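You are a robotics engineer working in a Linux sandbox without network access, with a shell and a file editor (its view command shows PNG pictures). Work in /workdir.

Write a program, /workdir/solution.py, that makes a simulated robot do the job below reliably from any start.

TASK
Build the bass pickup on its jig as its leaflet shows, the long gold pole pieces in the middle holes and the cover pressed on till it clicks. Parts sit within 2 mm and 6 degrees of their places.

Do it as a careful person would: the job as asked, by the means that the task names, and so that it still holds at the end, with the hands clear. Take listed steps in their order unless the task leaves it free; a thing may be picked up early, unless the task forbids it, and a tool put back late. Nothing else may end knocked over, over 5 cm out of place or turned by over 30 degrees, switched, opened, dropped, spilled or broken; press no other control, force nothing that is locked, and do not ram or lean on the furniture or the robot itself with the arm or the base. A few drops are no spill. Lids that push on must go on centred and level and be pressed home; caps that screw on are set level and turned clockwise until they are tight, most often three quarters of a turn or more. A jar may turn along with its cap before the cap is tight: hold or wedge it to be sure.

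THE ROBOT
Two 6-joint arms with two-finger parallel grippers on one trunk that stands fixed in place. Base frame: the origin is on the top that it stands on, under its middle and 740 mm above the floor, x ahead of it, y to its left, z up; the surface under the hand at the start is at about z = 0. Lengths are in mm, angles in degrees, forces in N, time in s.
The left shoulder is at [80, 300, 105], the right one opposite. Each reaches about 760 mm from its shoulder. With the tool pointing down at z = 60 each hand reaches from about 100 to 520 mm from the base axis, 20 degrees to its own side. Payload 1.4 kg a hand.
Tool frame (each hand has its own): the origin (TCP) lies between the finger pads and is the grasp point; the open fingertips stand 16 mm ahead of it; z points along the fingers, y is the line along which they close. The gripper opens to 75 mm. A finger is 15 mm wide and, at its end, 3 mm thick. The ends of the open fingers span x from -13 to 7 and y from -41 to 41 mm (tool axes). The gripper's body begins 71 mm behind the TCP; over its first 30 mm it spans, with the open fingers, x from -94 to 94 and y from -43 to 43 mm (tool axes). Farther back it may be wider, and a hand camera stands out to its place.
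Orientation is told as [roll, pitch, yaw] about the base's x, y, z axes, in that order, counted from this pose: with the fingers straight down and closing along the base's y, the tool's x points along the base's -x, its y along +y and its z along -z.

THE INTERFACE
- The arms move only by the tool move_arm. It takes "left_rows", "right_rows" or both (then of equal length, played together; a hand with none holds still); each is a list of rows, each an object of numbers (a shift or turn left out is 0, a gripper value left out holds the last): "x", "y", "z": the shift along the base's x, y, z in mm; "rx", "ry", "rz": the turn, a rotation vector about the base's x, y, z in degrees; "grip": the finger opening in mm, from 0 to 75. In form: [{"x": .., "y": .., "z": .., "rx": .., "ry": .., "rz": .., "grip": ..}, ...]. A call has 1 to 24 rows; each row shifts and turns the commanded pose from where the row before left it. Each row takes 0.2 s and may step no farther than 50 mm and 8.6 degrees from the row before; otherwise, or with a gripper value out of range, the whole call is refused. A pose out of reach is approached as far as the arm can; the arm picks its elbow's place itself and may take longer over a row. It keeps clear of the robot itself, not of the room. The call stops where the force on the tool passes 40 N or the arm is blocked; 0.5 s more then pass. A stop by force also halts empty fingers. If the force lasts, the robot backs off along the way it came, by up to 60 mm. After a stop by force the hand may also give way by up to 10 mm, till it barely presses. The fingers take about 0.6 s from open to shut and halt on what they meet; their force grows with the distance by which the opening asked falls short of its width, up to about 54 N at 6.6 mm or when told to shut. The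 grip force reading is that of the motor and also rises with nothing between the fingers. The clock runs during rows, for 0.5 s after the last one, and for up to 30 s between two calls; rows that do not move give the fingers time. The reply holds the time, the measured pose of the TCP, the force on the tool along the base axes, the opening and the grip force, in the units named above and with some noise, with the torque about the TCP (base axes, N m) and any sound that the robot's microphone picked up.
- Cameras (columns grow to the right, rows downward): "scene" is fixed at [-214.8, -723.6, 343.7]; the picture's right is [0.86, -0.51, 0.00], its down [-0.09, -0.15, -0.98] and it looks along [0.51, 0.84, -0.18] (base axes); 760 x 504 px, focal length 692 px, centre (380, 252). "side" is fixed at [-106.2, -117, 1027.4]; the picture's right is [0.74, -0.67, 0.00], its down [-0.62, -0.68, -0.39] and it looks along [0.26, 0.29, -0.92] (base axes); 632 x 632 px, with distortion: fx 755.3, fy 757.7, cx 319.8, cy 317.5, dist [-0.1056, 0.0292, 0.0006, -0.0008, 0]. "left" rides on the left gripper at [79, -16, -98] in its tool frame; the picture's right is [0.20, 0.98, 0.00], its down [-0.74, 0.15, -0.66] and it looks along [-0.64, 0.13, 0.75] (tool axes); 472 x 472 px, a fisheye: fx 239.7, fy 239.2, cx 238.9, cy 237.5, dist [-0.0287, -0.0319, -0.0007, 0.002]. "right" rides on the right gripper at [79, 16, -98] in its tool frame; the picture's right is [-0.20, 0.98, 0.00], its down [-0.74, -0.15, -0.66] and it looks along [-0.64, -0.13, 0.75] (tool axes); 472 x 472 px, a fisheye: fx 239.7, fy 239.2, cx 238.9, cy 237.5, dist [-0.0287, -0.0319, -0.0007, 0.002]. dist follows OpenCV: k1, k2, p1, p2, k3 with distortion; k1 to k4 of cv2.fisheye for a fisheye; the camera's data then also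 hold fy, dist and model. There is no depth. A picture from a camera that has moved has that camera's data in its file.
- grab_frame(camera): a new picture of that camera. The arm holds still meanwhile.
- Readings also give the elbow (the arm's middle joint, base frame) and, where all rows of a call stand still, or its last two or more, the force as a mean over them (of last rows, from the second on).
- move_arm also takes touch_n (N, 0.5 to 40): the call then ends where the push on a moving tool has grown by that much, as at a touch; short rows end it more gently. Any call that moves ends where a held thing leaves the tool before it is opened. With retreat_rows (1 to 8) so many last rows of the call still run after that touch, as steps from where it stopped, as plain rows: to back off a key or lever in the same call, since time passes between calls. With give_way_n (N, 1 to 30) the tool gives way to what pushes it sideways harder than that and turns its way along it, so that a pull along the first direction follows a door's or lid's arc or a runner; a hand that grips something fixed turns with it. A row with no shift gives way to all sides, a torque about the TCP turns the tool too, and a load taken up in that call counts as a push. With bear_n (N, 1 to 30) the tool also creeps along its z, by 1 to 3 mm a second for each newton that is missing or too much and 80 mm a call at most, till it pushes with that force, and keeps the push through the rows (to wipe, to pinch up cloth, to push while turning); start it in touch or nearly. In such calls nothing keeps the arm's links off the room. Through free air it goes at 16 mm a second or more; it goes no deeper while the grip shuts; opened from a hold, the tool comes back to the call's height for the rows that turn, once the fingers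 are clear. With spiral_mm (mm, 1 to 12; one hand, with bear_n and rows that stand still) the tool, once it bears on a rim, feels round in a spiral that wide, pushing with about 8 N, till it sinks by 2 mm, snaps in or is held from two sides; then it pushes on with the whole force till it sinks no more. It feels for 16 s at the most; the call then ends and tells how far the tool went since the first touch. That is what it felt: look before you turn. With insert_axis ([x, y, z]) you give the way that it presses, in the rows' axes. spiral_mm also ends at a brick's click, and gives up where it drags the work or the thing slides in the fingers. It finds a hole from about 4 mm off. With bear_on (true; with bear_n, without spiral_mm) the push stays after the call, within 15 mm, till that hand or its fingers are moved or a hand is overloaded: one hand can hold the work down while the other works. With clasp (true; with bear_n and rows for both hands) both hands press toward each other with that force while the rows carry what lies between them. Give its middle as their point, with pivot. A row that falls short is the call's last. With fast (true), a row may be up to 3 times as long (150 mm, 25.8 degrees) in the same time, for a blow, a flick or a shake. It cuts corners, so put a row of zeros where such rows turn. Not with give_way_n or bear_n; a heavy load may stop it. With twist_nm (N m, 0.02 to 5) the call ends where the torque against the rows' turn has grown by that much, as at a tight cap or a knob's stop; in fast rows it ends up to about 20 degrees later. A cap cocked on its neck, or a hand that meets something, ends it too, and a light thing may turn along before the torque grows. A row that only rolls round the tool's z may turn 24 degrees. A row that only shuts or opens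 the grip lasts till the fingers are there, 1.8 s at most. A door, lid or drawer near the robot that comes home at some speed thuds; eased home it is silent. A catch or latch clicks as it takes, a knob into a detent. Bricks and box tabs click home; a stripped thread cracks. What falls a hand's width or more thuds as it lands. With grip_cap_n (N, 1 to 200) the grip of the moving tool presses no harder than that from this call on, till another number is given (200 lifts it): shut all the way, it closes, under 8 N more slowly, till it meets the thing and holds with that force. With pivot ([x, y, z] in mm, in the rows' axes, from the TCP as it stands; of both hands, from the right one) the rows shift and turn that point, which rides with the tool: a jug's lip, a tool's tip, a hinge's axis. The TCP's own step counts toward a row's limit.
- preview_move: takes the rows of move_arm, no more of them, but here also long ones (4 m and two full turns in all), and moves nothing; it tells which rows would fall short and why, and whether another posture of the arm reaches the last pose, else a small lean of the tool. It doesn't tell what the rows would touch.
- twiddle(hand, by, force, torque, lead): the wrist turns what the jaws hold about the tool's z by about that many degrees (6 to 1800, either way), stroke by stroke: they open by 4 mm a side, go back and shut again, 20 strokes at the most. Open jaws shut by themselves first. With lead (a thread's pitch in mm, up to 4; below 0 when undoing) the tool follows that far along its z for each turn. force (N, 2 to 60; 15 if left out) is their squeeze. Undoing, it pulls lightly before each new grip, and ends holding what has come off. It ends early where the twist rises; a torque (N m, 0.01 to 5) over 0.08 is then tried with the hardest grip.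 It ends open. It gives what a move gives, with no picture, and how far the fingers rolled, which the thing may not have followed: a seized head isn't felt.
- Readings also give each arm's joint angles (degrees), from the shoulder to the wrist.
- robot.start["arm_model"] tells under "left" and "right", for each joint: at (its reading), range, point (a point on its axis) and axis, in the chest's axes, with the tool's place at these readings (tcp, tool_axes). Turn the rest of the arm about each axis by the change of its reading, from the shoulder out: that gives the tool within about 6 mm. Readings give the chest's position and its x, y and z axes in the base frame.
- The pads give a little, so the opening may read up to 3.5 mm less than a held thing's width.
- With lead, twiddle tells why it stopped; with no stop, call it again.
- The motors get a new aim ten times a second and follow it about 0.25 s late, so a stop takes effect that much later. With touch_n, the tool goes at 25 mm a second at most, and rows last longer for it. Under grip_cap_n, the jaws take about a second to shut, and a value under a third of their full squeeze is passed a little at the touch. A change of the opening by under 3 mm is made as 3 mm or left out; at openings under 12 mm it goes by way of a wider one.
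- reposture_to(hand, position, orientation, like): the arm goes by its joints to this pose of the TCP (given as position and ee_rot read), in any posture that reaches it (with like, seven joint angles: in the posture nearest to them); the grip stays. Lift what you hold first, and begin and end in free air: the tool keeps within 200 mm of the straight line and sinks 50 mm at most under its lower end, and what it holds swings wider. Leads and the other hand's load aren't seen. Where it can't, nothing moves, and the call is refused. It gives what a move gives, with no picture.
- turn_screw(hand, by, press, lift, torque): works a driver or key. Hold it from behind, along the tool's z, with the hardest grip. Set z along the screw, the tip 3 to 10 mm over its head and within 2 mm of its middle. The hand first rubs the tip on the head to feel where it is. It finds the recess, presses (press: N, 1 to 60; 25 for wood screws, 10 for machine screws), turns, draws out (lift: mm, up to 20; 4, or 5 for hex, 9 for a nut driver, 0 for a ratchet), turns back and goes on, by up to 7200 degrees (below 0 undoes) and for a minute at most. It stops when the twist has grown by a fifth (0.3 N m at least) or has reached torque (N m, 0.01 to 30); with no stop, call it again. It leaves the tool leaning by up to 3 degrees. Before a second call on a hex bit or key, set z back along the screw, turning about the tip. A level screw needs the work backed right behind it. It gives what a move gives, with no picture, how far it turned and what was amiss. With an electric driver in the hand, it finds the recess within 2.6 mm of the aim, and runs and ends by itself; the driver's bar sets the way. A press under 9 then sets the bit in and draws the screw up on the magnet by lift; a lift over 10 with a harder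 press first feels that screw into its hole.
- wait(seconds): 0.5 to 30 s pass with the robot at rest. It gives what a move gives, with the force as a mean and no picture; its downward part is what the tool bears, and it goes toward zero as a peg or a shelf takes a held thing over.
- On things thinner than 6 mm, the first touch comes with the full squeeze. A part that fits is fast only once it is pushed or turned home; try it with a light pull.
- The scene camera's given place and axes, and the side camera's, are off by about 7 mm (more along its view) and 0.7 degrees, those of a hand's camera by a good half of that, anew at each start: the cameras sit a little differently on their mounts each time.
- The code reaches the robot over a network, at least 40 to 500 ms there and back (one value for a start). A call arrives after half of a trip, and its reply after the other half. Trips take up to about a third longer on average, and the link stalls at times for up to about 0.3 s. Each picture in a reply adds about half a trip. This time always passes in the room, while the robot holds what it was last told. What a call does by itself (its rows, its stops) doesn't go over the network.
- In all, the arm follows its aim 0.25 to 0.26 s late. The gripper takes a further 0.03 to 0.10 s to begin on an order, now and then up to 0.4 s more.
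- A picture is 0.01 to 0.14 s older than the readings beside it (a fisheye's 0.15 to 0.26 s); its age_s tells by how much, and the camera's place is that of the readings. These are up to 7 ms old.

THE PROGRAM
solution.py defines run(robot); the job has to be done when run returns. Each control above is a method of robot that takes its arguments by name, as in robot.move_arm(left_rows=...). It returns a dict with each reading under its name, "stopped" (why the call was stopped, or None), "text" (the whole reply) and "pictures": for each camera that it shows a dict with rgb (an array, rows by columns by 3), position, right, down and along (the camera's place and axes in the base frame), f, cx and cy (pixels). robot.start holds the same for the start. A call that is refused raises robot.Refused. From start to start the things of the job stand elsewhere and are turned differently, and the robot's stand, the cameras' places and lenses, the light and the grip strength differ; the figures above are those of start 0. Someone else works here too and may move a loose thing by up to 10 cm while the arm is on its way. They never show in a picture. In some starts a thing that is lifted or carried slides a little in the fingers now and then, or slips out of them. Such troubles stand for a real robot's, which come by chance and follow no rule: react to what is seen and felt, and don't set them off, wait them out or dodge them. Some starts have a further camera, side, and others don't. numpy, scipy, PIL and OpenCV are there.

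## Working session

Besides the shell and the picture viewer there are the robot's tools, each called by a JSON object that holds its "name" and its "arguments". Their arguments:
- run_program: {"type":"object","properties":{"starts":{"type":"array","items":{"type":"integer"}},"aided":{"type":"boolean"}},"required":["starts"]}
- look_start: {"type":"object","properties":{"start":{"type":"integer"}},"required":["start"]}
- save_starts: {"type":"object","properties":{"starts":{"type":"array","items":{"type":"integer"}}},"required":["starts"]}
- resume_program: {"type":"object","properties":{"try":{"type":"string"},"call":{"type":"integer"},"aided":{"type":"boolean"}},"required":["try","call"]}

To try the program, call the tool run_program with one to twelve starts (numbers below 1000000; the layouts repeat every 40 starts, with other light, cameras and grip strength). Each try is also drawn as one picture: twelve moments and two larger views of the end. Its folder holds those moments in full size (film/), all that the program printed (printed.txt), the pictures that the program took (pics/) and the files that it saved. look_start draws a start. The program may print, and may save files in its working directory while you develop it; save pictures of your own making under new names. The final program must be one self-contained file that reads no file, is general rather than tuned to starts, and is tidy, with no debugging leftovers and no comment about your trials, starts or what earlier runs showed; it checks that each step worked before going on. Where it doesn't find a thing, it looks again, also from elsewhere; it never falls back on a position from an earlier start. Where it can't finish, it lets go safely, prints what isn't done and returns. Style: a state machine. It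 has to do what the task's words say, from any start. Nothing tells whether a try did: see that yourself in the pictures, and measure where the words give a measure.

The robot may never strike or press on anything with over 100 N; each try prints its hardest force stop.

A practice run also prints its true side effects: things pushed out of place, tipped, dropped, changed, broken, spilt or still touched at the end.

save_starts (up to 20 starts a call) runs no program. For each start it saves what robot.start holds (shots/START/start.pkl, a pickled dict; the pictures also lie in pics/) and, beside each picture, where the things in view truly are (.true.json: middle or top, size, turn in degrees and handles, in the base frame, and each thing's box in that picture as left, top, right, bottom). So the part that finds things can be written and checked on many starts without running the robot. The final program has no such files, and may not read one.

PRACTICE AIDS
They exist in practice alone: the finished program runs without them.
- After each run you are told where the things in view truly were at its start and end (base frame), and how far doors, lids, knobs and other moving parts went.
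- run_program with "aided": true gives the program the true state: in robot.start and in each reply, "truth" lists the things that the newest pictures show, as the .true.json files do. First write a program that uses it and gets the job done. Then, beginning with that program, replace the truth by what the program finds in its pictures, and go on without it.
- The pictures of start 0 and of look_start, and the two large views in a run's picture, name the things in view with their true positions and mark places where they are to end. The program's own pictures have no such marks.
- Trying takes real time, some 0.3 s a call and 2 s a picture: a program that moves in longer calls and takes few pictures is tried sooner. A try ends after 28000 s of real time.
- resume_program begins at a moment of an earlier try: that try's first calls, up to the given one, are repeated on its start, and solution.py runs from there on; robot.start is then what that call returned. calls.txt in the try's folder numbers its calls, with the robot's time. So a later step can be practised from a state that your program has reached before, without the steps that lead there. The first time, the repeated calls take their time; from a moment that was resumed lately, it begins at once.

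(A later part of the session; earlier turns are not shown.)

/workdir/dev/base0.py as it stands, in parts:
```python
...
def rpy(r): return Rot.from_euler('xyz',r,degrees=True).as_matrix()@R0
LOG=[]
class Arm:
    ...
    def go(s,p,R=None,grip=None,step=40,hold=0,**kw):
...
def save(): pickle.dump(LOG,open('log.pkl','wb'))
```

View /workdir/pics/a.png

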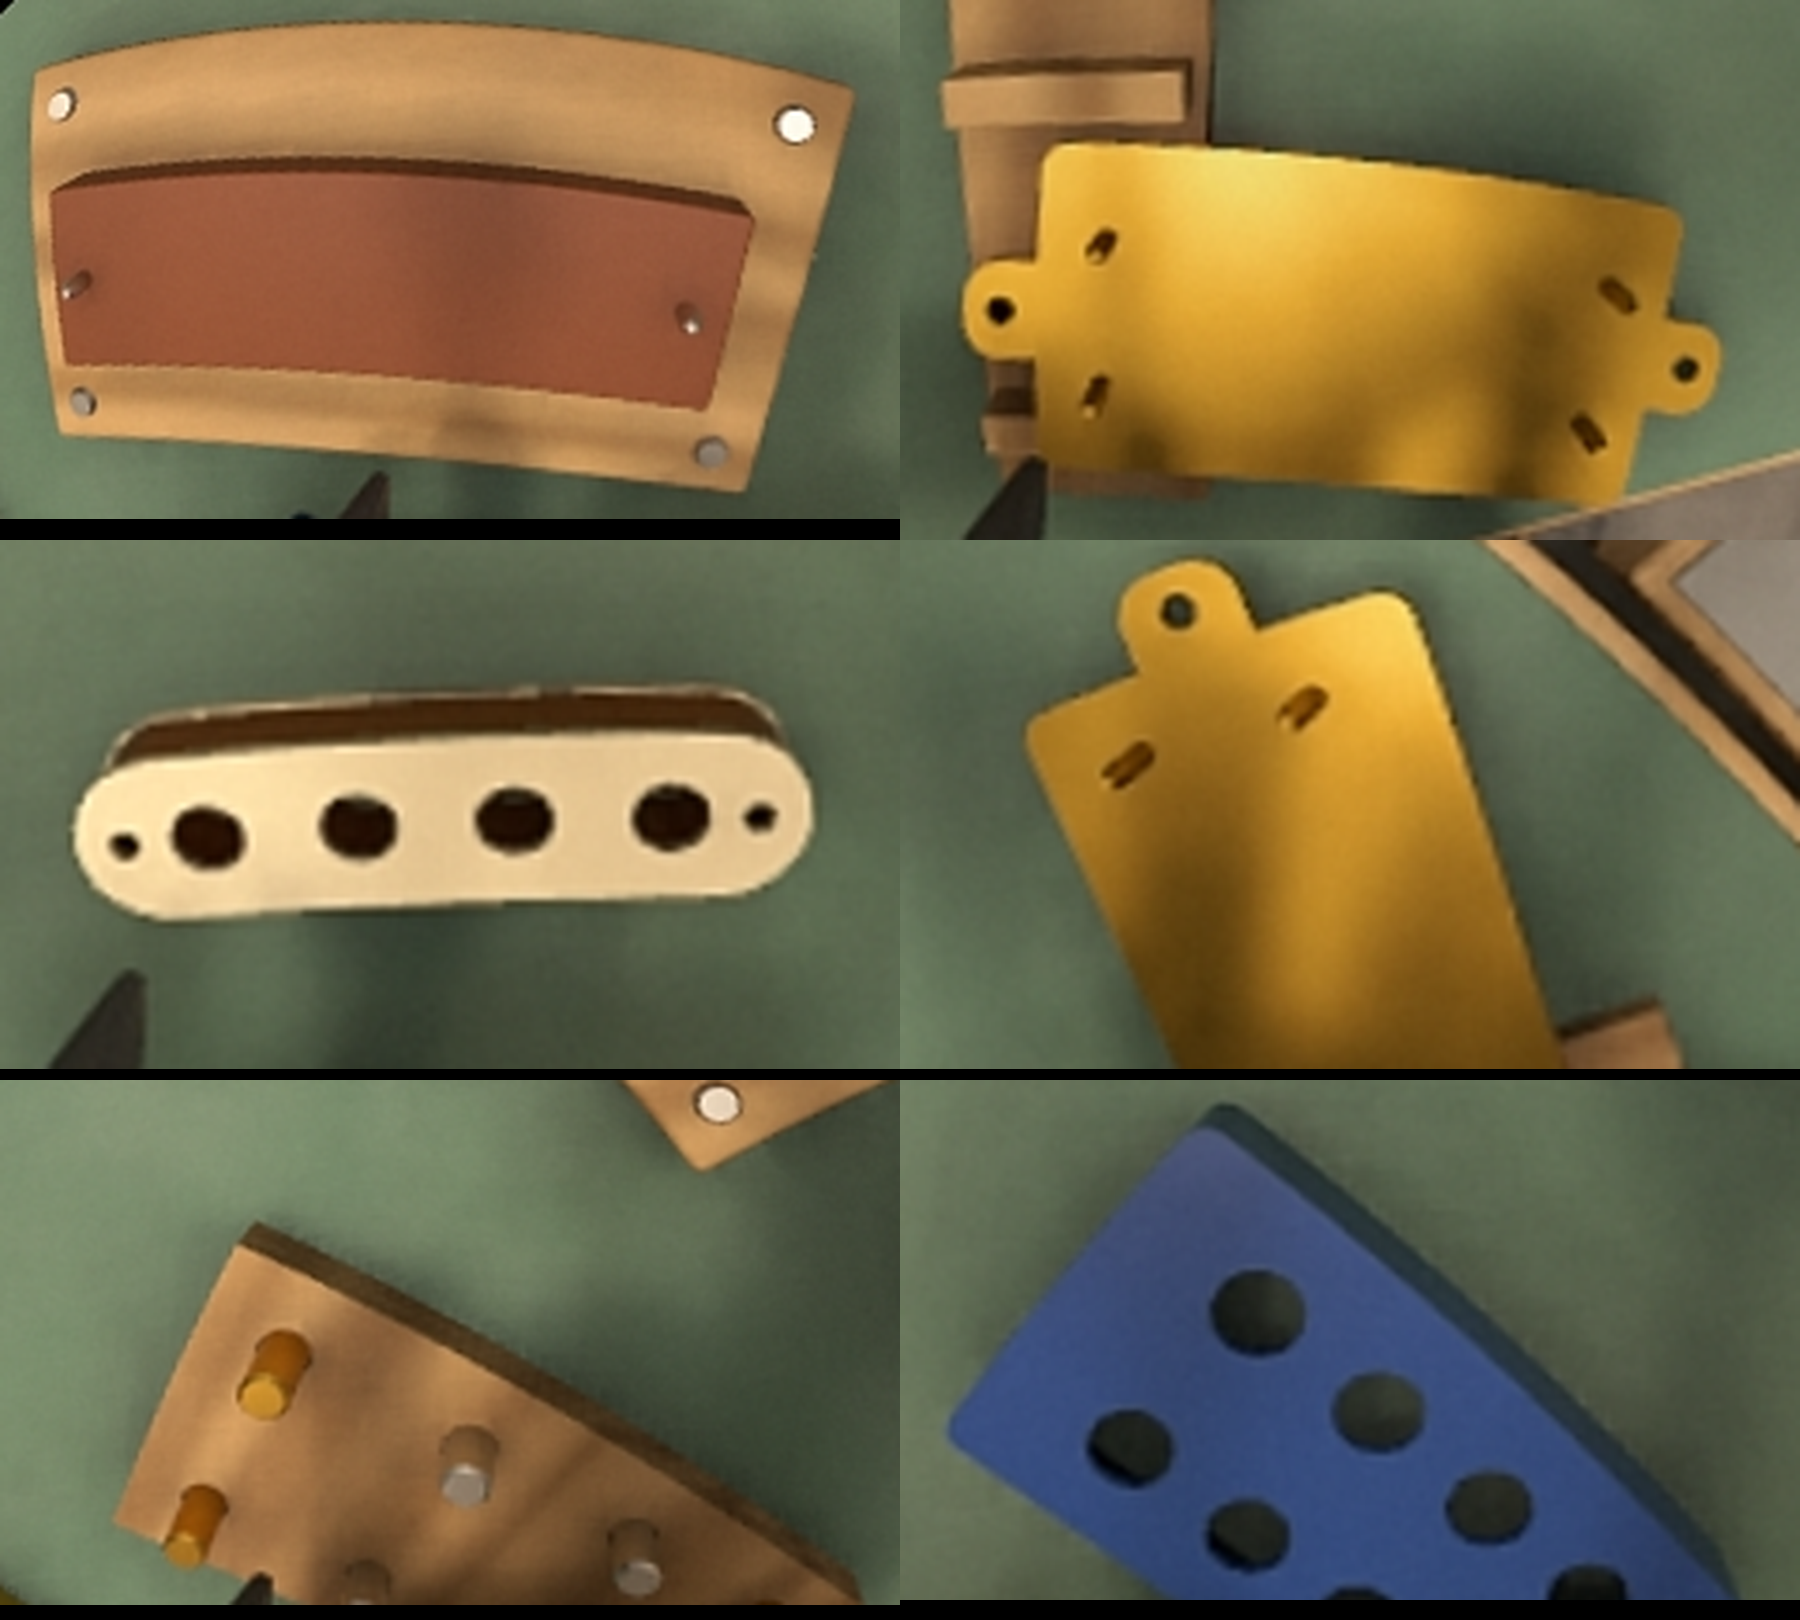

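View /workdir/pics/b.png

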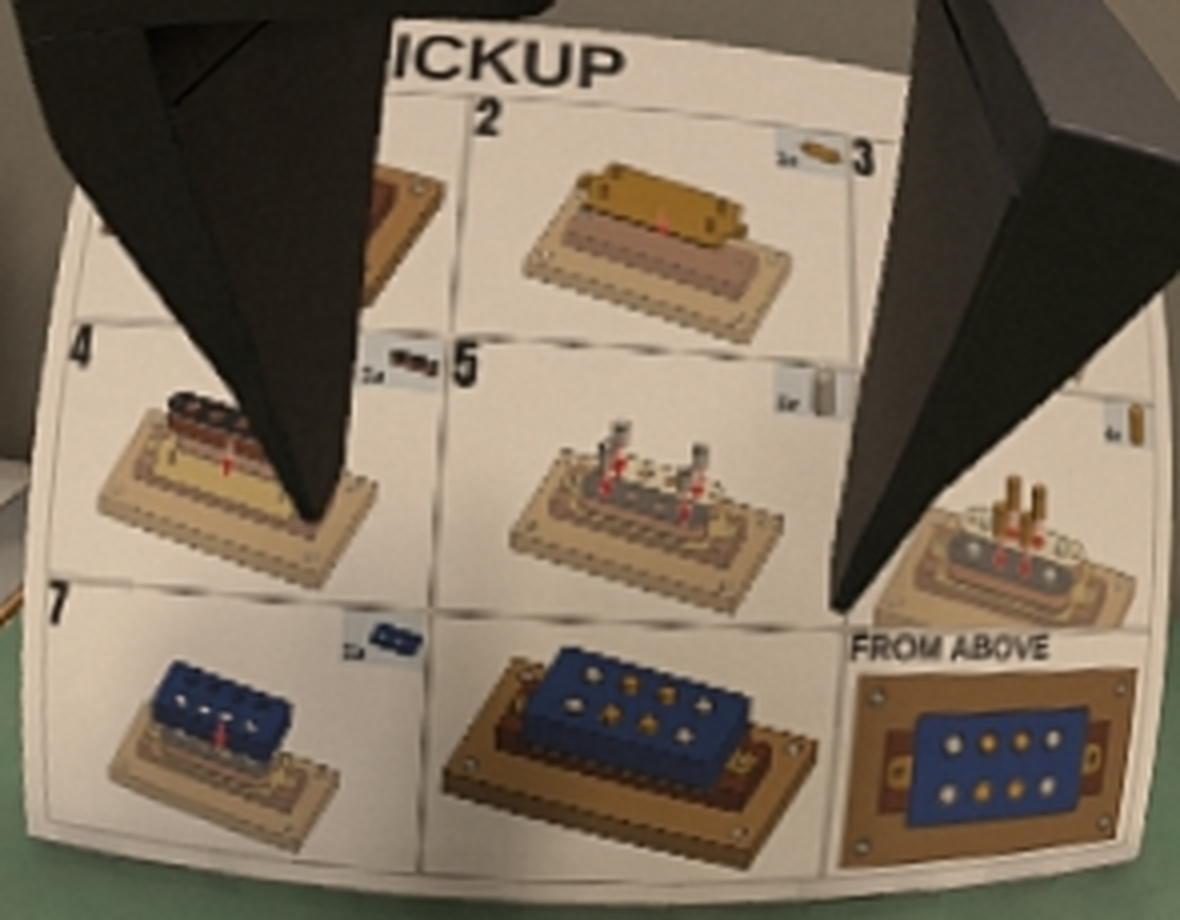

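```bash
cd /workdir; cat > dev/kin0.py <<'E'
def rot(axis,deg): return Rot.from_rotvec(np.radians(deg)*np.asarray(axis,float)).as_matrix()
X,Y,Z=np.eye(3)
class Kin:
    def __init__(s,side):
        s.sg=1 if side=='left' else -1
        s.base=np.array([60.,300*s.sg,105.])
        s.lo=np.array([-148,-88,2,-88,2,-118.]); s.hi=np.array([173,118,175,88,178,118.])
    def fk(s,q):
        R=rot(Z,-s.sg*q[0]); p=s.base+R@[20,0,0]
        R=R@rot(Y,q[1]); p=p+R@[0,0,264]
        R=R@rot(Y,q[2]); p=p+R@[-60,0,245]
        R=R@rot(Y,q[3]); p=p+R@[0,0,74]
        R=R@rot(X,-s.sg*(q[4]-90))@rot(Z,-s.sg*q[5]); p=p+R@[44,0,166.4]
        return p,R
    def ik(s,p,R):
        W=np.asarray(p)-R@[44,0,166.4]-s.base
        h=np.degrees(np.arctan2(W[1],W[0])); R1=rot(Z,h); L=R1.T@R
        a,b,c=Rot.from_matrix(L).as_euler('YXZ',degrees=True); a%=360
        r=np.hypot(W[0],W[1])-20-74*np.sin(np.radians(a)); z=W[2]-74*np.cos(np.radians(a))
        l2=np.hypot(245,60); d=(r*r+z*z-264**2-l2**2)/(2*264*l2)
        if abs(d)>1: return None
        e=np.arccos(d); q2=np.degrees(np.arctan2(r,z)-np.arctan2(l2*np.sin(e),264+l2*np.cos(e)))
        q3=np.degrees(e+np.arctan2(60,245))
        return np.array([-s.sg*h,q2,q3,a-q2-q3,90-s.sg*b,-s.sg*c])
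E
cat > dev/t1.py <<'E'
exec(open('dev/base0.py').read()); exec(open('dev/kin0.py').read())
np.set_printoptions(precision=2,suppress=True,linewidth=170)
for s in [0,1,2,7,29]:
    st=pickle.load(open(f'shots/{s}/start.pkl','rb'))
    for h in ['left','right']:
        k=Kin(h); m=st['arm_model'][h]; q=np.delete(m['at'],2); p,R=k.fk(q)
        print(s,h,p-[0,0,105]-m['tcp'],np.abs(R-np.array(m['tool_axes']).T).max().round(4),p-st[h+'_position'],k.ik(st[h+'_position'],rpy(st[h+'_ee_rot']))-q,st['chest position'])
k=Kin('left')
for o in pickle.load(open('runs/003_start1/log.pkl','rb'))[::2]:
    q=np.delete(o['left_joint angles'],2); P=o['pictures']['left']; R=rpy(o['left_ee_rot'])
    print(q,k.ik(o['left_position'],R)-q, R.T@(P['position']-o['left_position']),R.T@P['along'])
E
python3 dev/t1.py
```

```text
0 left [-0.02 -0.03 -0.07] 0.0001 [-0.22  0.17 -0.07] [ 0.03  0.03 -0.05  0.    0.    0.08] [-0.1, -0.0, 105.0]
0 right [-0.04 -0.03 -0.15] 0.0001 [-0.14 -0.03 -0.15] [ 0.02  0.07 -0.13  0.09  0.04  0.06] [-0.1, -0.0, 105.0]
1 left [-0.04 -0.   -0.13] 0.0001 [-0.04 -0.   -0.13] [-0.02  0.04 -0.09  0.08 -0.04  0.01] [0.0, -0.1, 104.8]
1 right [-0.01  0.01 -0.12] 0.0001 [-0.01  0.01 -0.22] [-0.01  0.05 -0.12  0.11 -0.03 -0.02] [0.0, -0.1, 104.8]
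2 left [ 0.04  0.03 -0.08] 0.0001 [-0.06  0.13 -0.08] [ 0.04 -0.01 -0.   -0.01  0.04  0.01] [0.0, 0.0, 105.1]
2 right [ 0.02  0.05 -0.13] 0.0001 [ 0.32  0.05 -0.43] [-0.03 -0.02 -0.06  0.13 -0.04  0.  ] [0.0, 0.0, 105.1]
7 left [-0.03 -0.06 -0.15] 0.0001 [-0.13  0.04 -0.15] [ 0.01  0.02 -0.06  0.03  0.   -0.02] [-0.3, -0.1, 105.0]
7 right [-0.   -0.03 -0.13] 0.0001 [-0.   -0.23 -0.23] [ 0.06  0.01 -0.06  0.06  0.04  0.01] [-0.3, -0.1, 105.0]
29 left [ 0.01 -0.01 -0.16] 0.0001 [ 0.01  0.09 -0.26] [ 0.01 -0.04 -0.02  0.02 -0.01  0.05] [0.1, 0.0, 104.9]
29 right [-0.02  0.03 -0.16] 0.0001 [-0.12  0.03 -0.16] [-0.01 -0.   -0.04  0.   -0.01 -0.03] [0.1, 0.0, 104.9]Traceback (most recent call last):
  File "/workdir/dev/t1.py", line 10, in <module>
    q=np.delete(o['left_joint angles'],2); P=o['pictures']['left']; R=rpy(o['left_ee_rot'])
                ~^^^^^^^^^^^^^^^^^^^^^
KeyError: 'left_joint angles'
```

```bash
cd /workdir; sed -i 's/166\.4/166.3/g' dev/kin0.py; cat dev/base0.py dev/kin0.py > solution.py; cat >> solution.py <<'E'
def run(robot):
    a=Arm(robot,'left'); k=Kin('left')
    R=rpy([0,0,-90]); p=np.array([265,130,75.])
    a.go(p+[0,0,40],R); o=a.go(p,R); 
    q0=k.ik(p,R); print(q0)
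    amp=np.array([1.5,1.5,1.5,5,5,5])
    def rec(q,hold=0,pic=True):
        pp,RR=k.fk(q); o=a.go(pp,RR,hold=hold)
        d=dict(o); d['qc']=q.copy()
        if pic: d['pictures']=robot.grab_frame(camera='left')['pictures']
        LOG.append(d)
    tri=list(np.arange(1,9)/8)+list(np.arange(7,-9,-1)/8)+list(np.arange(-7,9)/8)
    for t in tri: rec(q0+amp*t*np.array([1,1,-1,1,-1,1]))
    for i in range(4): rec(LOG[-1]['qc'],hold=5,pic=False)
    rng=np.random.default_rng(0)
    for i in range(25): rec(q0+amp*rng.uniform(-1.5,1.5,6))
    save()
E
```

```text
(no output)
```

{"name": "run_program", "arguments": {"starts": [1]}}

```text
start 1: the program ran to its end; ended at 96 s after 136 calls; force stops 0; side effects: none; picture: runs/004_start1/film.png
truly, at the start (base frame, mm): brass baseplate middle [212.0, 317.0, 17.0], turned 150.0 degrees; black coil middle [109.0, 20.0, 8.0], turned 84.0 degrees; cream coil middle [381.0, 241.0, 8.0], turned -79.0 degrees; short silver pole piece middle [339.0, -75.0, 16.0], turned -73.0 degrees; long gold pole piece middle [403.0, -11.0, 17.0], turned -73.0 degrees; long gold pole piece middle [288.0, -47.0, 17.0], turned -73.0 degrees; short silver pole piece middle [377.0, -63.0, 16.0], turned -73.0 degrees; short silver pole piece middle [365.0, -23.0, 16.0], turned -73.0 degrees; long gold pole piece middle [301.0, -87.0, 17.0], turned -73.0 degrees; long gold pole piece middle [415.0, -51.0, 17.0], turned -73.0 degrees; short silver pole piece middle [326.0, -35.0, 16.0], turned -73.0 degrees; blue pickup cover middle [380.0, 114.0, 9.0], turned -124.0 degrees; cream pickup ring middle [385.0, -292.0, 18.0], turned -90.0 degrees; ribbed parts board middle [430.0, -250.0, 7.0], turned -90.0 degrees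; cream pickup ring middle [385.0, -208.0, 18.0], turned -90.0 degrees; white pickguard middle [481.0, -248.0, 16.0], turned -90.0 degrees
truly, at the end (base frame, mm): brass baseplate middle [212.0, 317.0, 17.0], turned 150.0 degrees; black coil middle [109.0, 20.0, 8.0], turned 84.0 degrees; cream coil middle [381.0, 241.0, 8.0], turned -79.0 degrees; short silver pole piece middle [339.0, -75.0, 16.0], turned -73.0 degrees; long gold pole piece middle [403.0, -11.0, 17.0], turned -73.0 degrees; long gold pole piece middle [288.0, -47.0, 17.0], turned -73.0 degrees; short silver pole piece middle [377.0, -63.0, 16.0], turned -73.0 degrees; short silver pole piece middle [365.0, -23.0, 16.0], turned -73.0 degrees; long gold pole piece middle [301.0, -87.0, 17.0], turned -73.0 degrees; long gold pole piece middle [415.0, -51.0, 17.0], turned -73.0 degrees; short silver pole piece middle [326.0, -35.0, 16.0], turned -73.0 degrees; blue pickup cover middle [380.0, 114.0, 9.0], turned -124.0 degrees; cream pickup ring middle [385.0, -292.0, 18.0], turned -90.0 degrees; ribbed parts board middle [430.0, -250.0, 7.0], turned -90.0 degrees; cream pickup ring middle [385.0, -208.0, 18.0], turned -90.0 degrees; white pickguard middle [481.0, -248.0, 16.0], turned -90.0 degrees
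, -0.3, 2.0] g 75.1 t 63.9 []
go [282.  123.   82.1] -> [278.4, 125.8, 78.7] [5.1, 0.9, -91.8] None F [6.0, -4.2, 2.0] g 75.1 t 65.4 []
go [295.4 113.9  85.1] -> [288.5, 123.5, 80.5] [6.5, -1.5, -88.1] None F [-2.4, 2.6, -2.8] g 75.1 t 66.6 []
go [239.7 163.3  77.5] -> [247.7, 156.8, 76.8] [-1.6, 7.4, -88.8] None F [3.5, -2.3, 1.4] g 75.1 t 68.3 []
go [261.7 131.6  85.4] -> [253.2, 142.6, 80.3] [-1.8, 4.0, -92.3] None F [0.0, 2.4, -1.8] g 75.1 t 69.7 []
go [267.8 134.1  59.7] -> [263.0, 136.0, 65.9] [-0.1, 2.1, -92.5] None F [-1.7, 0.3, 3.7] g 75.1 t 71.0 []
go [238.7 136.1  82.4] -> [243.6, 140.2, 69.0] [-5.0, 2.3, -89.9] None F [0.8, -0.4, -3.1] g 75.1 t 72.2 []
go [293.  142.2  65.8] -> [282.4, 139.6, 68.9] [3.3, 2.5, -93.9] None F [-1.5, 1.1, 2.8] g 75.1 t 73.7 []
go [252.1 136.2  83.1] -> [254.4, 139.4, 70.2] [-4.3, 0.2, -94.8] None F [1.5, -0.1, -3.8] g 75.1 t 75.2 []
go [261.3 122.   87.2] -> [255.0, 131.4, 76.9] [-3.2, -1.0, -88.0] None F [-0.2, 1.1, -2.7] g 75.1 t 76.6 []
go [287.  119.6  66.9] -> [275.1, 122.1, 69.1] [1.7, -2.0, -83.8] None F [-4.3, 2.3, -0.1] g 75.1 t 77.8 []
go [266.3 131.7  66.5] -> [271.8, 125.2, 69.7] [1.6, -0.8, -82.9] None F [-1.5, 3.6, -0.2] g 75.1 t 79.0 []
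go [252.8 128.   71.7] -> [260.0, 123.4, 67.7] [0.4, 0.4, -86.1] None F [5.0, -5.0, -0.4] g 75.1 t 80.2 []
go [228.7 142.9  71.4] -> [237.7, 139.9, 71.4] [-7.3, 2.5, -85.7] None F [-0.5, -2.5, 0.3] g 75.1 t 81.6 []
go [261.2 146.   83. ] -> [257.3, 145.4, 82.0] [1.0, 6.7, -85.7] None F [-2.9, 5.8, -1.9] g 75.1 t 83.0 []
go [250.4 156.5  64.2] -> [253.2, 157.9, 70.0] [-4.5, 6.4, -91.5] None F [0.8, -1.0, 1.9] g 75.1 t 84.4 []
go [255.4 122.   70.8] -> [252.2, 135.1, 71.2] [-2.1, 2.7, -86.1] None F [-1.2, 4.4, -1.8] g 75.1 t 85.9 []
go [302.  125.8  68.4] -> [291.2, 127.6, 68.7] [3.9, -0.8, -93.3] None F [-0.8, -0.6, -0.1] g 75.1 t 87.3 []
go [288.8 122.9  68.6] -> [287.2, 123.6, 66.5] [4.8, 0.7, -96.9] None F [6.0, -4.0, 2.2] g 75.1 t 88.5 []
go [252.3 135.5  67.5] -> [262.1, 130.0, 64.2] [-2.4, -0.3, -94.4] None F [3.0, -5.4, -0.2] g 75.1 t 89.9 []
go [276.8 109.8  86.9] -> [267.8, 115.5, 76.0] [1.4, -1.8, -91.5] None F [1.9, 0.4, -2.8] g 75.1 t 91.3 []
go [276.3 126.9  79.8] -> [274.7, 122.6, 77.9] [4.0, 0.5, -90.2] None F [-1.0, 1.8, 0.0] g 75.1 t 92.5 []
go [269.5 137.4  81.1] -> [273.8, 128.4, 79.4] [3.3, 2.7, -95.3] None F [3.6, -4.1, 0.8] g 75.1 t 94.0 []
go [252.3 136.4  77.8] -> [257.0, 137.4, 78.8] [-1.7, 2.5, -86.9] None F [-4.8, 3.0, -2.0] g 75.1 t 95.5 []
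```

```bash
cd /workdir; cat > dev/t2.py <<'E'
exec(open('dev/base0.py').read()); exec(open('dev/kin0.py').read())
np.set_printoptions(precision=2,suppress=True,linewidth=190,floatmode='fixed',sign=' ')
k=Kin('left')
L=pickle.load(open('runs/004_start1/log.pkl','rb'))
q0=k.ik([265,130,75.],rpy([0,0,-90])); print(q0)
for i,o in enumerate(L):
    if i<40 and i%2: continue
    if i>56: break
    R=rpy(o['left_ee_rot']); q=k.ik(o['left_position'],R)
    s=''
    if o['pictures']:
        P=o['pictures']['left']; s=R.T@(P['position']-o['left_position'])
    print(i,o['qc']-q0,'e',o['qc']-q,s)
E
python3 dev/t2.py
```

```text
[ 46.23   6.42 109.24  64.33  90.00 -43.77]
0 [ 0.19  0.19 -0.19  0.62 -0.62  0.62] e [ 0.20  0.13 -0.42 -0.54  0.49 -0.15] [ 79.51 -16.27 -97.62]
2 [ 0.56  0.56 -0.56  1.88 -1.88  1.88] e [ 0.53  0.39 -0.72  0.56 -0.53  0.65] [ 79.51 -16.74 -97.84]
4 [ 0.94  0.94 -0.94  3.12 -3.12  3.12] e [ 0.47  0.84 -1.10  1.54 -1.16  0.59] [ 79.26 -16.43 -97.60]
6 [ 1.31  1.31 -1.31  4.38 -4.38  4.38] e [ 0.33  1.15 -1.40  1.72 -1.07  0.67] [ 79.61 -16.68 -97.77]
8 [ 1.31  1.31 -1.31  4.38 -4.38  4.38] e [ 0.29  0.95 -1.27  1.30 -0.69 -0.05] [ 79.24 -16.28 -97.64]
10 [ 0.94  0.94 -0.94  3.12 -3.12  3.12] e [ 0.01  0.56 -0.89  0.30  0.37 -0.92] [ 79.30 -15.88 -97.85]
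12 [ 0.56  0.56 -0.56  1.88 -1.88  1.88] e [-0.20  0.16 -0.45 -0.81  1.11 -1.02] [ 79.62 -16.09 -97.97]
14 [ 0.19  0.19 -0.19  0.62 -0.62  0.62] e [-0.41 -0.16 -0.13 -1.62  1.12 -0.75] [ 79.27 -15.75 -97.85]
16 [-0.19 -0.19  0.19 -0.62  0.62 -0.62] e [-0.21 -0.54  0.30 -1.50  1.07 -0.65] [ 79.26 -16.18 -97.52]
18 [-0.56 -0.56  0.56 -1.88  1.88 -1.88] e [-0.31 -0.81  0.56 -1.56  1.10 -0.72] [ 79.49 -16.21 -97.79]
20 [-0.94 -0.94  0.94 -3.12  3.12 -3.12] e [-0.37 -1.20  0.90 -1.52  1.03 -0.92] [ 79.27 -16.52 -97.55]
22 [-1.31 -1.31  1.31 -4.38  4.38 -4.38] e [-0.38 -1.45  0.96 -1.49  1.36 -0.66] [ 79.35 -15.78 -97.63]
24 [-1.31 -1.31  1.31 -4.38  4.38 -4.38] e [-0.21 -1.06  0.45 -0.73  0.72  0.05] [ 79.14 -16.45 -97.52]
26 [-0.94 -0.94  0.94 -3.12  3.12 -3.12] e [ 0.11 -0.75  0.09  0.40 -0.42  0.94] [ 79.36 -16.55 -97.94]
28 [-0.56 -0.56  0.56 -1.88  1.88 -1.88] e [ 0.26 -0.35 -0.28  1.38 -1.17  0.93] [ 79.54 -16.67 -97.45]
30 [-0.19 -0.19  0.19 -0.62  0.62 -0.62] e [ 0.46  0.00 -0.61  1.55 -1.07  0.85] [ 78.98 -17.48 -98.14]
32 [ 0.19  0.19 -0.19  0.62 -0.62  0.62] e [ 0.51  0.35 -0.94  1.41 -1.27  0.65] [ 79.51 -16.76 -97.87]
34 [ 0.56  0.56 -0.56  1.88 -1.88  1.88] e [ 0.63  0.75 -1.20  1.22 -1.27  1.05] [ 79.22 -16.22 -97.63]
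36 [ 0.94  0.94 -0.94  3.12 -3.12  3.12] e [ 0.63  1.09 -1.48  1.57 -1.24  0.95] [ 79.39 -16.69 -97.45]
38 [ 1.31  1.31 -1.31  4.38 -4.38  4.38] e [ 0.33  1.24 -1.19  1.32 -1.27  0.67] [ 79.67 -16.71 -97.61]
40 [ 1.50  1.50 -1.50  5.00 -5.00  5.00] e [ 0.43  1.13 -1.08  1.22 -0.94  0.64] 
41 [ 1.50  1.50 -1.50  5.00 -5.00  5.00] e [ 0.41  1.09 -1.01  1.20 -0.94  0.63] 
42 [ 1.50  1.50 -1.50  5.00 -5.00  5.00] e [ 0.42  1.14 -1.02  1.24 -0.87  0.65] 
43 [ 1.50  1.50 -1.50  5.00 -5.00  5.00] e [ 0.45  1.14 -1.00  1.21 -0.87  0.67] 
44 [ 0.62 -1.04 -2.07 -7.25  4.70  6.19] e [-0.28 -1.29 -1.29 -1.44  1.66  0.59] [ 77.85 -14.59 -96.53]
45 [ 0.48  1.03  0.20  6.53  4.74 -7.46] e [-0.32  0.61  1.00  1.59  0.47 -1.77] [ 80.82 -16.04 -98.86]
46 [ 1.61 -2.10  1.03 -4.87  5.45  0.62] e [ 0.38 -1.76  1.17 -2.42  1.17  1.34] [ 77.75 -16.65 -96.95]
47 [-0.90 -0.35 -2.12 -5.64  2.56  2.21] e [-0.44  0.07 -1.39 -1.30 -1.24  0.86] [ 78.89 -16.58 -97.60]
48 [ 0.52 -0.52  2.24  7.21  2.78  2.26] e [-0.31 -0.05  0.36  2.02 -0.94 -0.09] [ 80.30 -17.25 -98.24]
49 [ 0.85 -0.50 -1.64  3.32  0.38 -2.85] e [-0.28 -0.13 -1.70 -1.10 -1.17 -1.79] [ 79.26 -15.67 -97.26]
50 [-0.06  1.75  1.95 -2.13  1.07 -2.67] e [-0.62  1.36 -0.13 -1.19 -0.36 -0.75] [ 78.90 -15.97 -97.15]
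51 [ 0.42 -0.73 -0.49  5.85 -4.09  1.85] e [-0.06 -1.00 -2.24  2.78 -2.02  1.26] [ 79.68 -18.91 -98.31]
52 [-1.87  1.50  1.29 -3.91  5.65 -6.62] e [-0.84  1.15 -0.29 -1.15  1.59 -1.59] [ 79.27 -14.85 -97.65]
53 [-0.74 -1.57 -0.22  4.44 -4.04 -6.72] e [ 0.08 -1.28 -1.85  2.38 -1.39 -1.03] [ 79.60 -17.26 -97.90]
54 [-0.43 -1.36 -1.84  1.20 -3.02  2.58] e [ 0.30 -1.04 -1.65 -0.73  0.01  1.37] [ 79.05 -17.28 -97.88]
55 [-1.35  1.99 -0.61 -5.92  1.94  6.41] e [-0.40  0.75 -0.28 -2.38  1.85  1.14] [ 78.01 -15.07 -96.57]
56 [-0.27  2.05 -0.00 -1.12  1.80  7.43] e [ 0.38  0.76  0.34  1.43  1.02  0.97] [ 80.16 -17.44 -98.45]
```

```bash
cd /workdir; cat > dev/vis0.py <<'E'
import numpy as np, cv2, pickle, json
from scipy.spatial.transform import Rotation as Rot
def T_(R=np.eye(3),p=(0,0,0)):
    T=np.eye(4); T[:3,:3]=R; T[:3,3]=p; return T
def app(T,P): return np.asarray(P,float)@T[:3,:3].T+T[:3,3]
inv=np.linalg.inv
def dT(v): return T_(Rot.from_rotvec(v[3:]).as_matrix(),v[:3])
class View:
    def __init__(s,pic):
        s.rgb=pic['rgb']; s.img=pic['rgb'].astype(np.float32)
        R=np.array([pic['right'],pic['down'],pic['along']]).T
        s.T=T_(Rot.from_matrix(R).as_matrix(),pic['position'])
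        s.f=np.array([pic['f'],pic.get('fy',pic['f'])]); s.c=np.array([pic['cx'],pic['cy']]); s.k=pic['dist']
    def proj(s,P):
        r=np.hypot(P[...,0],P[...,1])+1e-9; t=np.arctan2(r,P[...,2]); t2=t*t; k=s.k
        d=t*(1+t2*(k[0]+t2*(k[1]+t2*(k[2]+t2*k[3]))))
        return P[...,:2]*(d/r)[...,None]*s.f+s.c
    def ray(s,uv):
        m=(np.asarray(uv,float)-s.c)/s.f; d=np.linalg.norm(m,axis=-1)+1e-9; t=d.copy(); k=s.k
        for i in range(12):
            t2=t*t; t=d/(1+t2*(k[0]+t2*(k[1]+t2*(k[2]+t2*k[3]))))
        return np.concatenate([m*(np.sin(t)/d)[...,None],np.cos(t)[...,None]],-1)
    def rect(s,Tco,w,h,z,res):
        x,y=np.meshgrid(np.arange(-w/2,w/2,res),np.arange(h/2,-h/2,-res))
        uv=s.proj(app(Tco,np.stack([x,y,x*0+z],-1))).astype(np.float32)
        return cv2.remap(s.rgb,uv[...,0],uv[...,1],cv2.INTER_CUBIC)
def loadpic(path):
    d=json.load(open(path+'.json')); d['rgb']=cv2.imread(path+'.png')[...,::-1].copy(); return d
E
cat > dev/t3.py <<'E'
exec(open('dev/vis0.py').read())
from scipy.optimize import least_squares
np.set_printoptions(precision=2,suppress=True,linewidth=190)
v=View(loadpic('runs/003_start1/pics/015_left'))
s=260/900
px=lambda L:np.array(L)*s+[60,65]-0.5
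board=px([(35,72),(855,92),(745,491),(61,433)]); 
def hit(uv,z):
    r=v.ray(uv)@v.T[:3,:3].T; return v.T[:3,3]+r*((z-v.T[2,3])/r[:,2])[:,None]
print(hit(board,10))
B=np.array([[1,-1],[-1,-1],[-1,1],[1,1.]])
def res(x):
    T=inv(v.T)@dT(x[:6]); return (v.proj(app(T,np.c_[B*[80,x[6]],[10]*4]))-board).ravel()
r=least_squares(res,[260,150,0,0,0,-1.57,45]); print(r.x,np.degrees(r.x[3:6]),r.fun)
T=inv(v.T)@dT(r.x[:6])
ims=[v.rect(T,180,110,z,0.2) for z in (10,22)]
for im in ims:
    for x in range(0,901,50): cv2.line(im,(x,0),(x,8),(255,255,255))
    for y in range(25,551,50): cv2.line(im,(0,y),(8,y),(255,255,255))
cv2.imwrite('pics/a.png',np.hstack(ims)[...,::-1])
E
python3 dev/t3.py
```

```text
[[225.93  21.65  10.  ]
 [220.27 189.23  10.  ]
 [311.47 191.69  10.  ]
 [317.6   26.62  10.  ]]
[267.12 108.67   5.78  -0.02   0.02  -1.54  44.37] [ -1.34   0.87 -88.03] [ 0.05  0.05  0.06 -0.03 -0.06 -0.01 -0.04  0.  ]
```

View /workdir/pics/a.png

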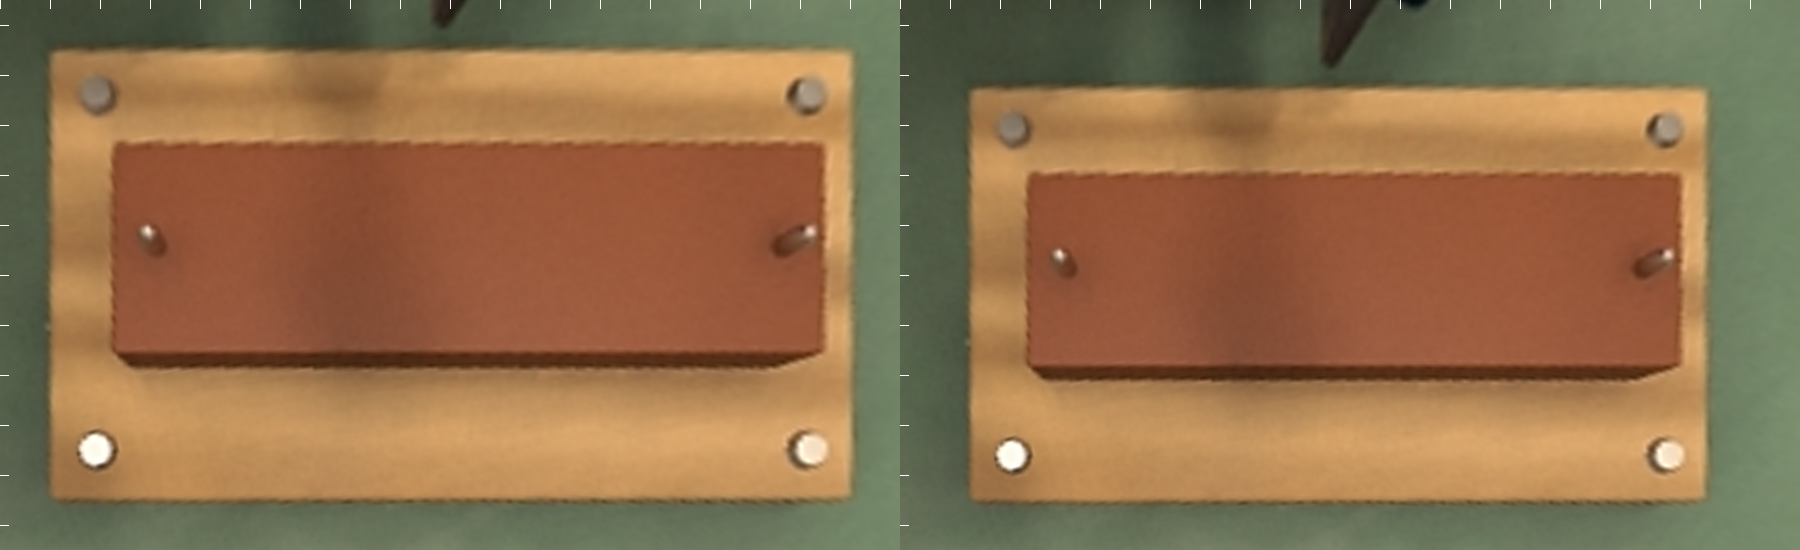

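```bash
cd /workdir; cat > dev/fit0.py <<'E'
def seg(a,b,step=2.5,margin=1.5):
    a,b=np.array(a,float),np.array(b,float); L=np.linalg.norm(b-a); t=(b-a)/L
    n=int(step) if step>=8 else max(2,int(round((L-2*margin)/step)))
    u=margin+(L-2*margin)*np.linspace(0,1,n)
    return np.c_[a+u[:,None]*t,np.tile(t,(n,1))]
def arc(c,r,a0,a1,n):
    a=np.radians(a0+(a1-a0)*(np.arange(n)+.5)/n); sg=np.sign(a1-a0); z=a*0
    return np.c_[c[0]+r*np.cos(a),c[1]+r*np.sin(a),z+c[2],-sg*np.sin(a),sg*np.cos(a),z]
def rect(l,w,z,nl,nw,m=2):
    return np.vstack([seg((-l,-w,z),(l,-w,z),nl,m),seg((l,-w,z),(l,w,z),nw,m),seg((l,w,z),(-l,w,z),nl,m),seg((-l,w,z),(-l,-w,z),nw,m)])
def edges(v,T,E,reach):
    Pc=app(T,E[:,:3]); uv=v.proj(Pc); t=v.proj(Pc+.2*E[:,3:6]@T[:3,:3].T)-uv; t/=np.linalg.norm(t,axis=1)[:,None]
    n=np.c_[-t[:,1],t[:,0]]
    s=np.arange(-reach-1,reach+1.01,.5)
    if not hasattr(v,'sm'): v.sm=cv2.GaussianBlur(v.img,(0,0),.6)
    pr=0
    for a in(-.8,0,.8):
        g=(uv[:,None]+s[None,:,None]*n[:,None]+a*t[:,None]).astype(np.float32)
        pr=pr+cv2.remap(v.sm,g[...,0],g[...,1],cv2.INTER_CUBIC)/3
    g=np.linalg.norm(pr[:,2:]-pr[:,:-2],axis=2); s=s[1:-1]
    pk=(g[:,1:-1]>=g[:,2:])&(g[:,1:-1]>=g[:,:-2])
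    sc=np.where(pk,np.sqrt(g[:,1:-1]),0)*np.exp(-.5*(s[1:-1]/reach*1.2)**2)
    i=sc.argmax(1)+1; r=np.arange(len(E)); a,b,c=g[r,i-1],g[r,i],g[r,i+1]
    d=s[i]+.25*(a-c)/np.minimum(a-2*b+c,-1e-6)
    ok=(sc.max(1)>0)&(b>6)&(np.linalg.norm(uv-v.c,axis=1)<245)&(uv.min(1)>3)&(uv.max(1)<468)
    return uv+d[:,None]*n,n,ok,d
def fit(v,T,E,reaches=(6,4,3,2,1.5)):
    for re in reaches:
        u,n,ok,d=edges(v,T,E,re)
        for it in range(4):
            f=lambda T:((v.proj(app(T,E[:,:3]))-u)*n).sum(1)
            r=f(T); J=np.stack([(f(T@dT(e*1e-4))-r)/1e-4 for e in np.eye(6)],1)
            w=ok/(1+(r/(re*.25))**2)
            T=T@dT(-np.linalg.solve(J.T@(J*w[:,None])+np.diag([1e-3]*3+[1]*3),J.T@(w*r)))
    r=f(T); return T,r,ok
def draw(v,T,E,sc=4,pad=12,r=None,ok=None):
    uv=v.proj(app(T,E[:,:3])); lo=np.maximum(uv.min(0)-pad,0).astype(int); hi=np.minimum(uv.max(0)+pad,472).astype(int)
    im=cv2.resize(v.rgb[lo[1]:hi[1],lo[0]:hi[0]],None,fx=sc,fy=sc,interpolation=cv2.INTER_CUBIC)
    for i,p in enumerate((uv-lo+.5)*sc-.5):
        col=(0,255,255) if r is None or (ok[i] and abs(r[i])<.5) else (255,0,255)
        cv2.circle(im,(int(round(p[0])),int(round(p[1]))),1,col,-1)
    return im
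def shape_fit(views,Ts,mk,p0,free,its=4):
    from scipy.optimize import least_squares
    p=dict(p0)
    for it in range(its):
        E=mk(p); obs=[]
        for i,v in enumerate(views):
            Ts[i],r,ok=fit(v,Ts[i],E,(3,2) if it==0 else (2,)); obs.append(edges(v,Ts[i],E,[4,3,2,1.5][min(it,3)]))
        def res(x):
            q=dict(p); q.update(zip(free,x)); E=mk(q); x=x[len(free):].reshape(-1,6)
            return np.concatenate([(((v.proj(app(T@dT(d),E[:,:3]))-o[0])*o[1]).sum(1))[o[2]] for v,T,d,o in zip(views,Ts,x,obs)])
        r=least_squares(res,np.r_[[p[k] for k in free],np.zeros(6*len(views))],loss='cauchy',f_scale=[1,.5,.3,.25][min(it,3)],x_scale='jac',max_nfev=25)
        p.update(zip(free,r.x)); Ts=[T@dT(d) for T,d in zip(Ts,r.x[len(free):].reshape(-1,6))]
    print({k:round(float(x),2) for k,x in p.items()},'mad',np.median(np.abs(r.fun)).round(3))
    return p,Ts
def tile(ims,out,cols=3):
    h=max(i.shape[0] for i in ims); w=max(i.shape[1] for i in ims); M=np.zeros((h*((len(ims)+cols-1)//cols),w*min(cols,len(ims)),3),np.uint8)
    for k,i in enumerate(ims): M[h*(k//cols):,w*(k%cols):][:i.shape[0],:i.shape[1]]=i
    cv2.imwrite(out,M[...,::-1])
np.set_printoptions(precision=2,suppress=True,linewidth=190,floatmode='fixed',sign=' ')
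def pose(x,y,z,yaw): return T_(Rot.from_euler('z',yaw,degrees=True).as_matrix(),(x,y,z))
def show(T): return np.r_[T[:3,3],Rot.from_matrix(T[:3,:3]).as_euler('xyz',degrees=True)]
E
cat > dev/t4.py <<'E'
exec(open('dev/vis0.py').read()); exec(open('dev/fit0.py').read())
def mk(p):
    return np.vstack([rect(p['L'],p['W'],p['zb'],40,24),rect(p['l'],p['w'],p['zt'],36,12)]+[arc((a*p['sx'],b*p['sy'],p['zs']),p['sr'],0,360,10) for a in(-1,1) for b in(-1,1)])
p=dict(L=80,W=44.6,zb=10,l=65,w=19.3,zt=22,sx=71,sy=35.5,zs=11,sr=3.3)
W=dT(np.array([267.12,108.67,5.78,*np.radians([-1.34,0.87,-88.03])]))
vs=[View(loadpic(f'runs/003_start1/pics/{n}_left')) for n in('015','012','017','019')]
Ts=[fit(v,inv(v.T)@W,mk(p),(20,16,12,8,6,4,3,2))[0] for v in vs]
p,Ts=shape_fit(vs,Ts,mk,p,['W','l','w','zt','sx','sy','zs','sr'])
for v,T in zip(vs,Ts): print(show(v.T@T))
tile([draw(v,T,mk(p),3) for v,T in zip(vs,Ts)],'pics/a.png',2)
E
python3 dev/t4.py
```

```text
{'L': 80.0, 'W': 44.72, 'zb': 10.0, 'l': 64.2, 'w': 19.05, 'zt': 24.84, 'sx': 70.31, 'sy': 35.15, 'zs': 12.64, 'sr': 2.82} mad 0.137
[267.29 108.56   5.80  -1.56  -0.23 -88.03]
[257.20 108.95   9.67  -3.04   0.25 -87.46]
[257.64 112.41   4.44  -1.92   0.50 -89.01]
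[256.80 113.36   5.12  -1.87   0.92 -87.72]
```

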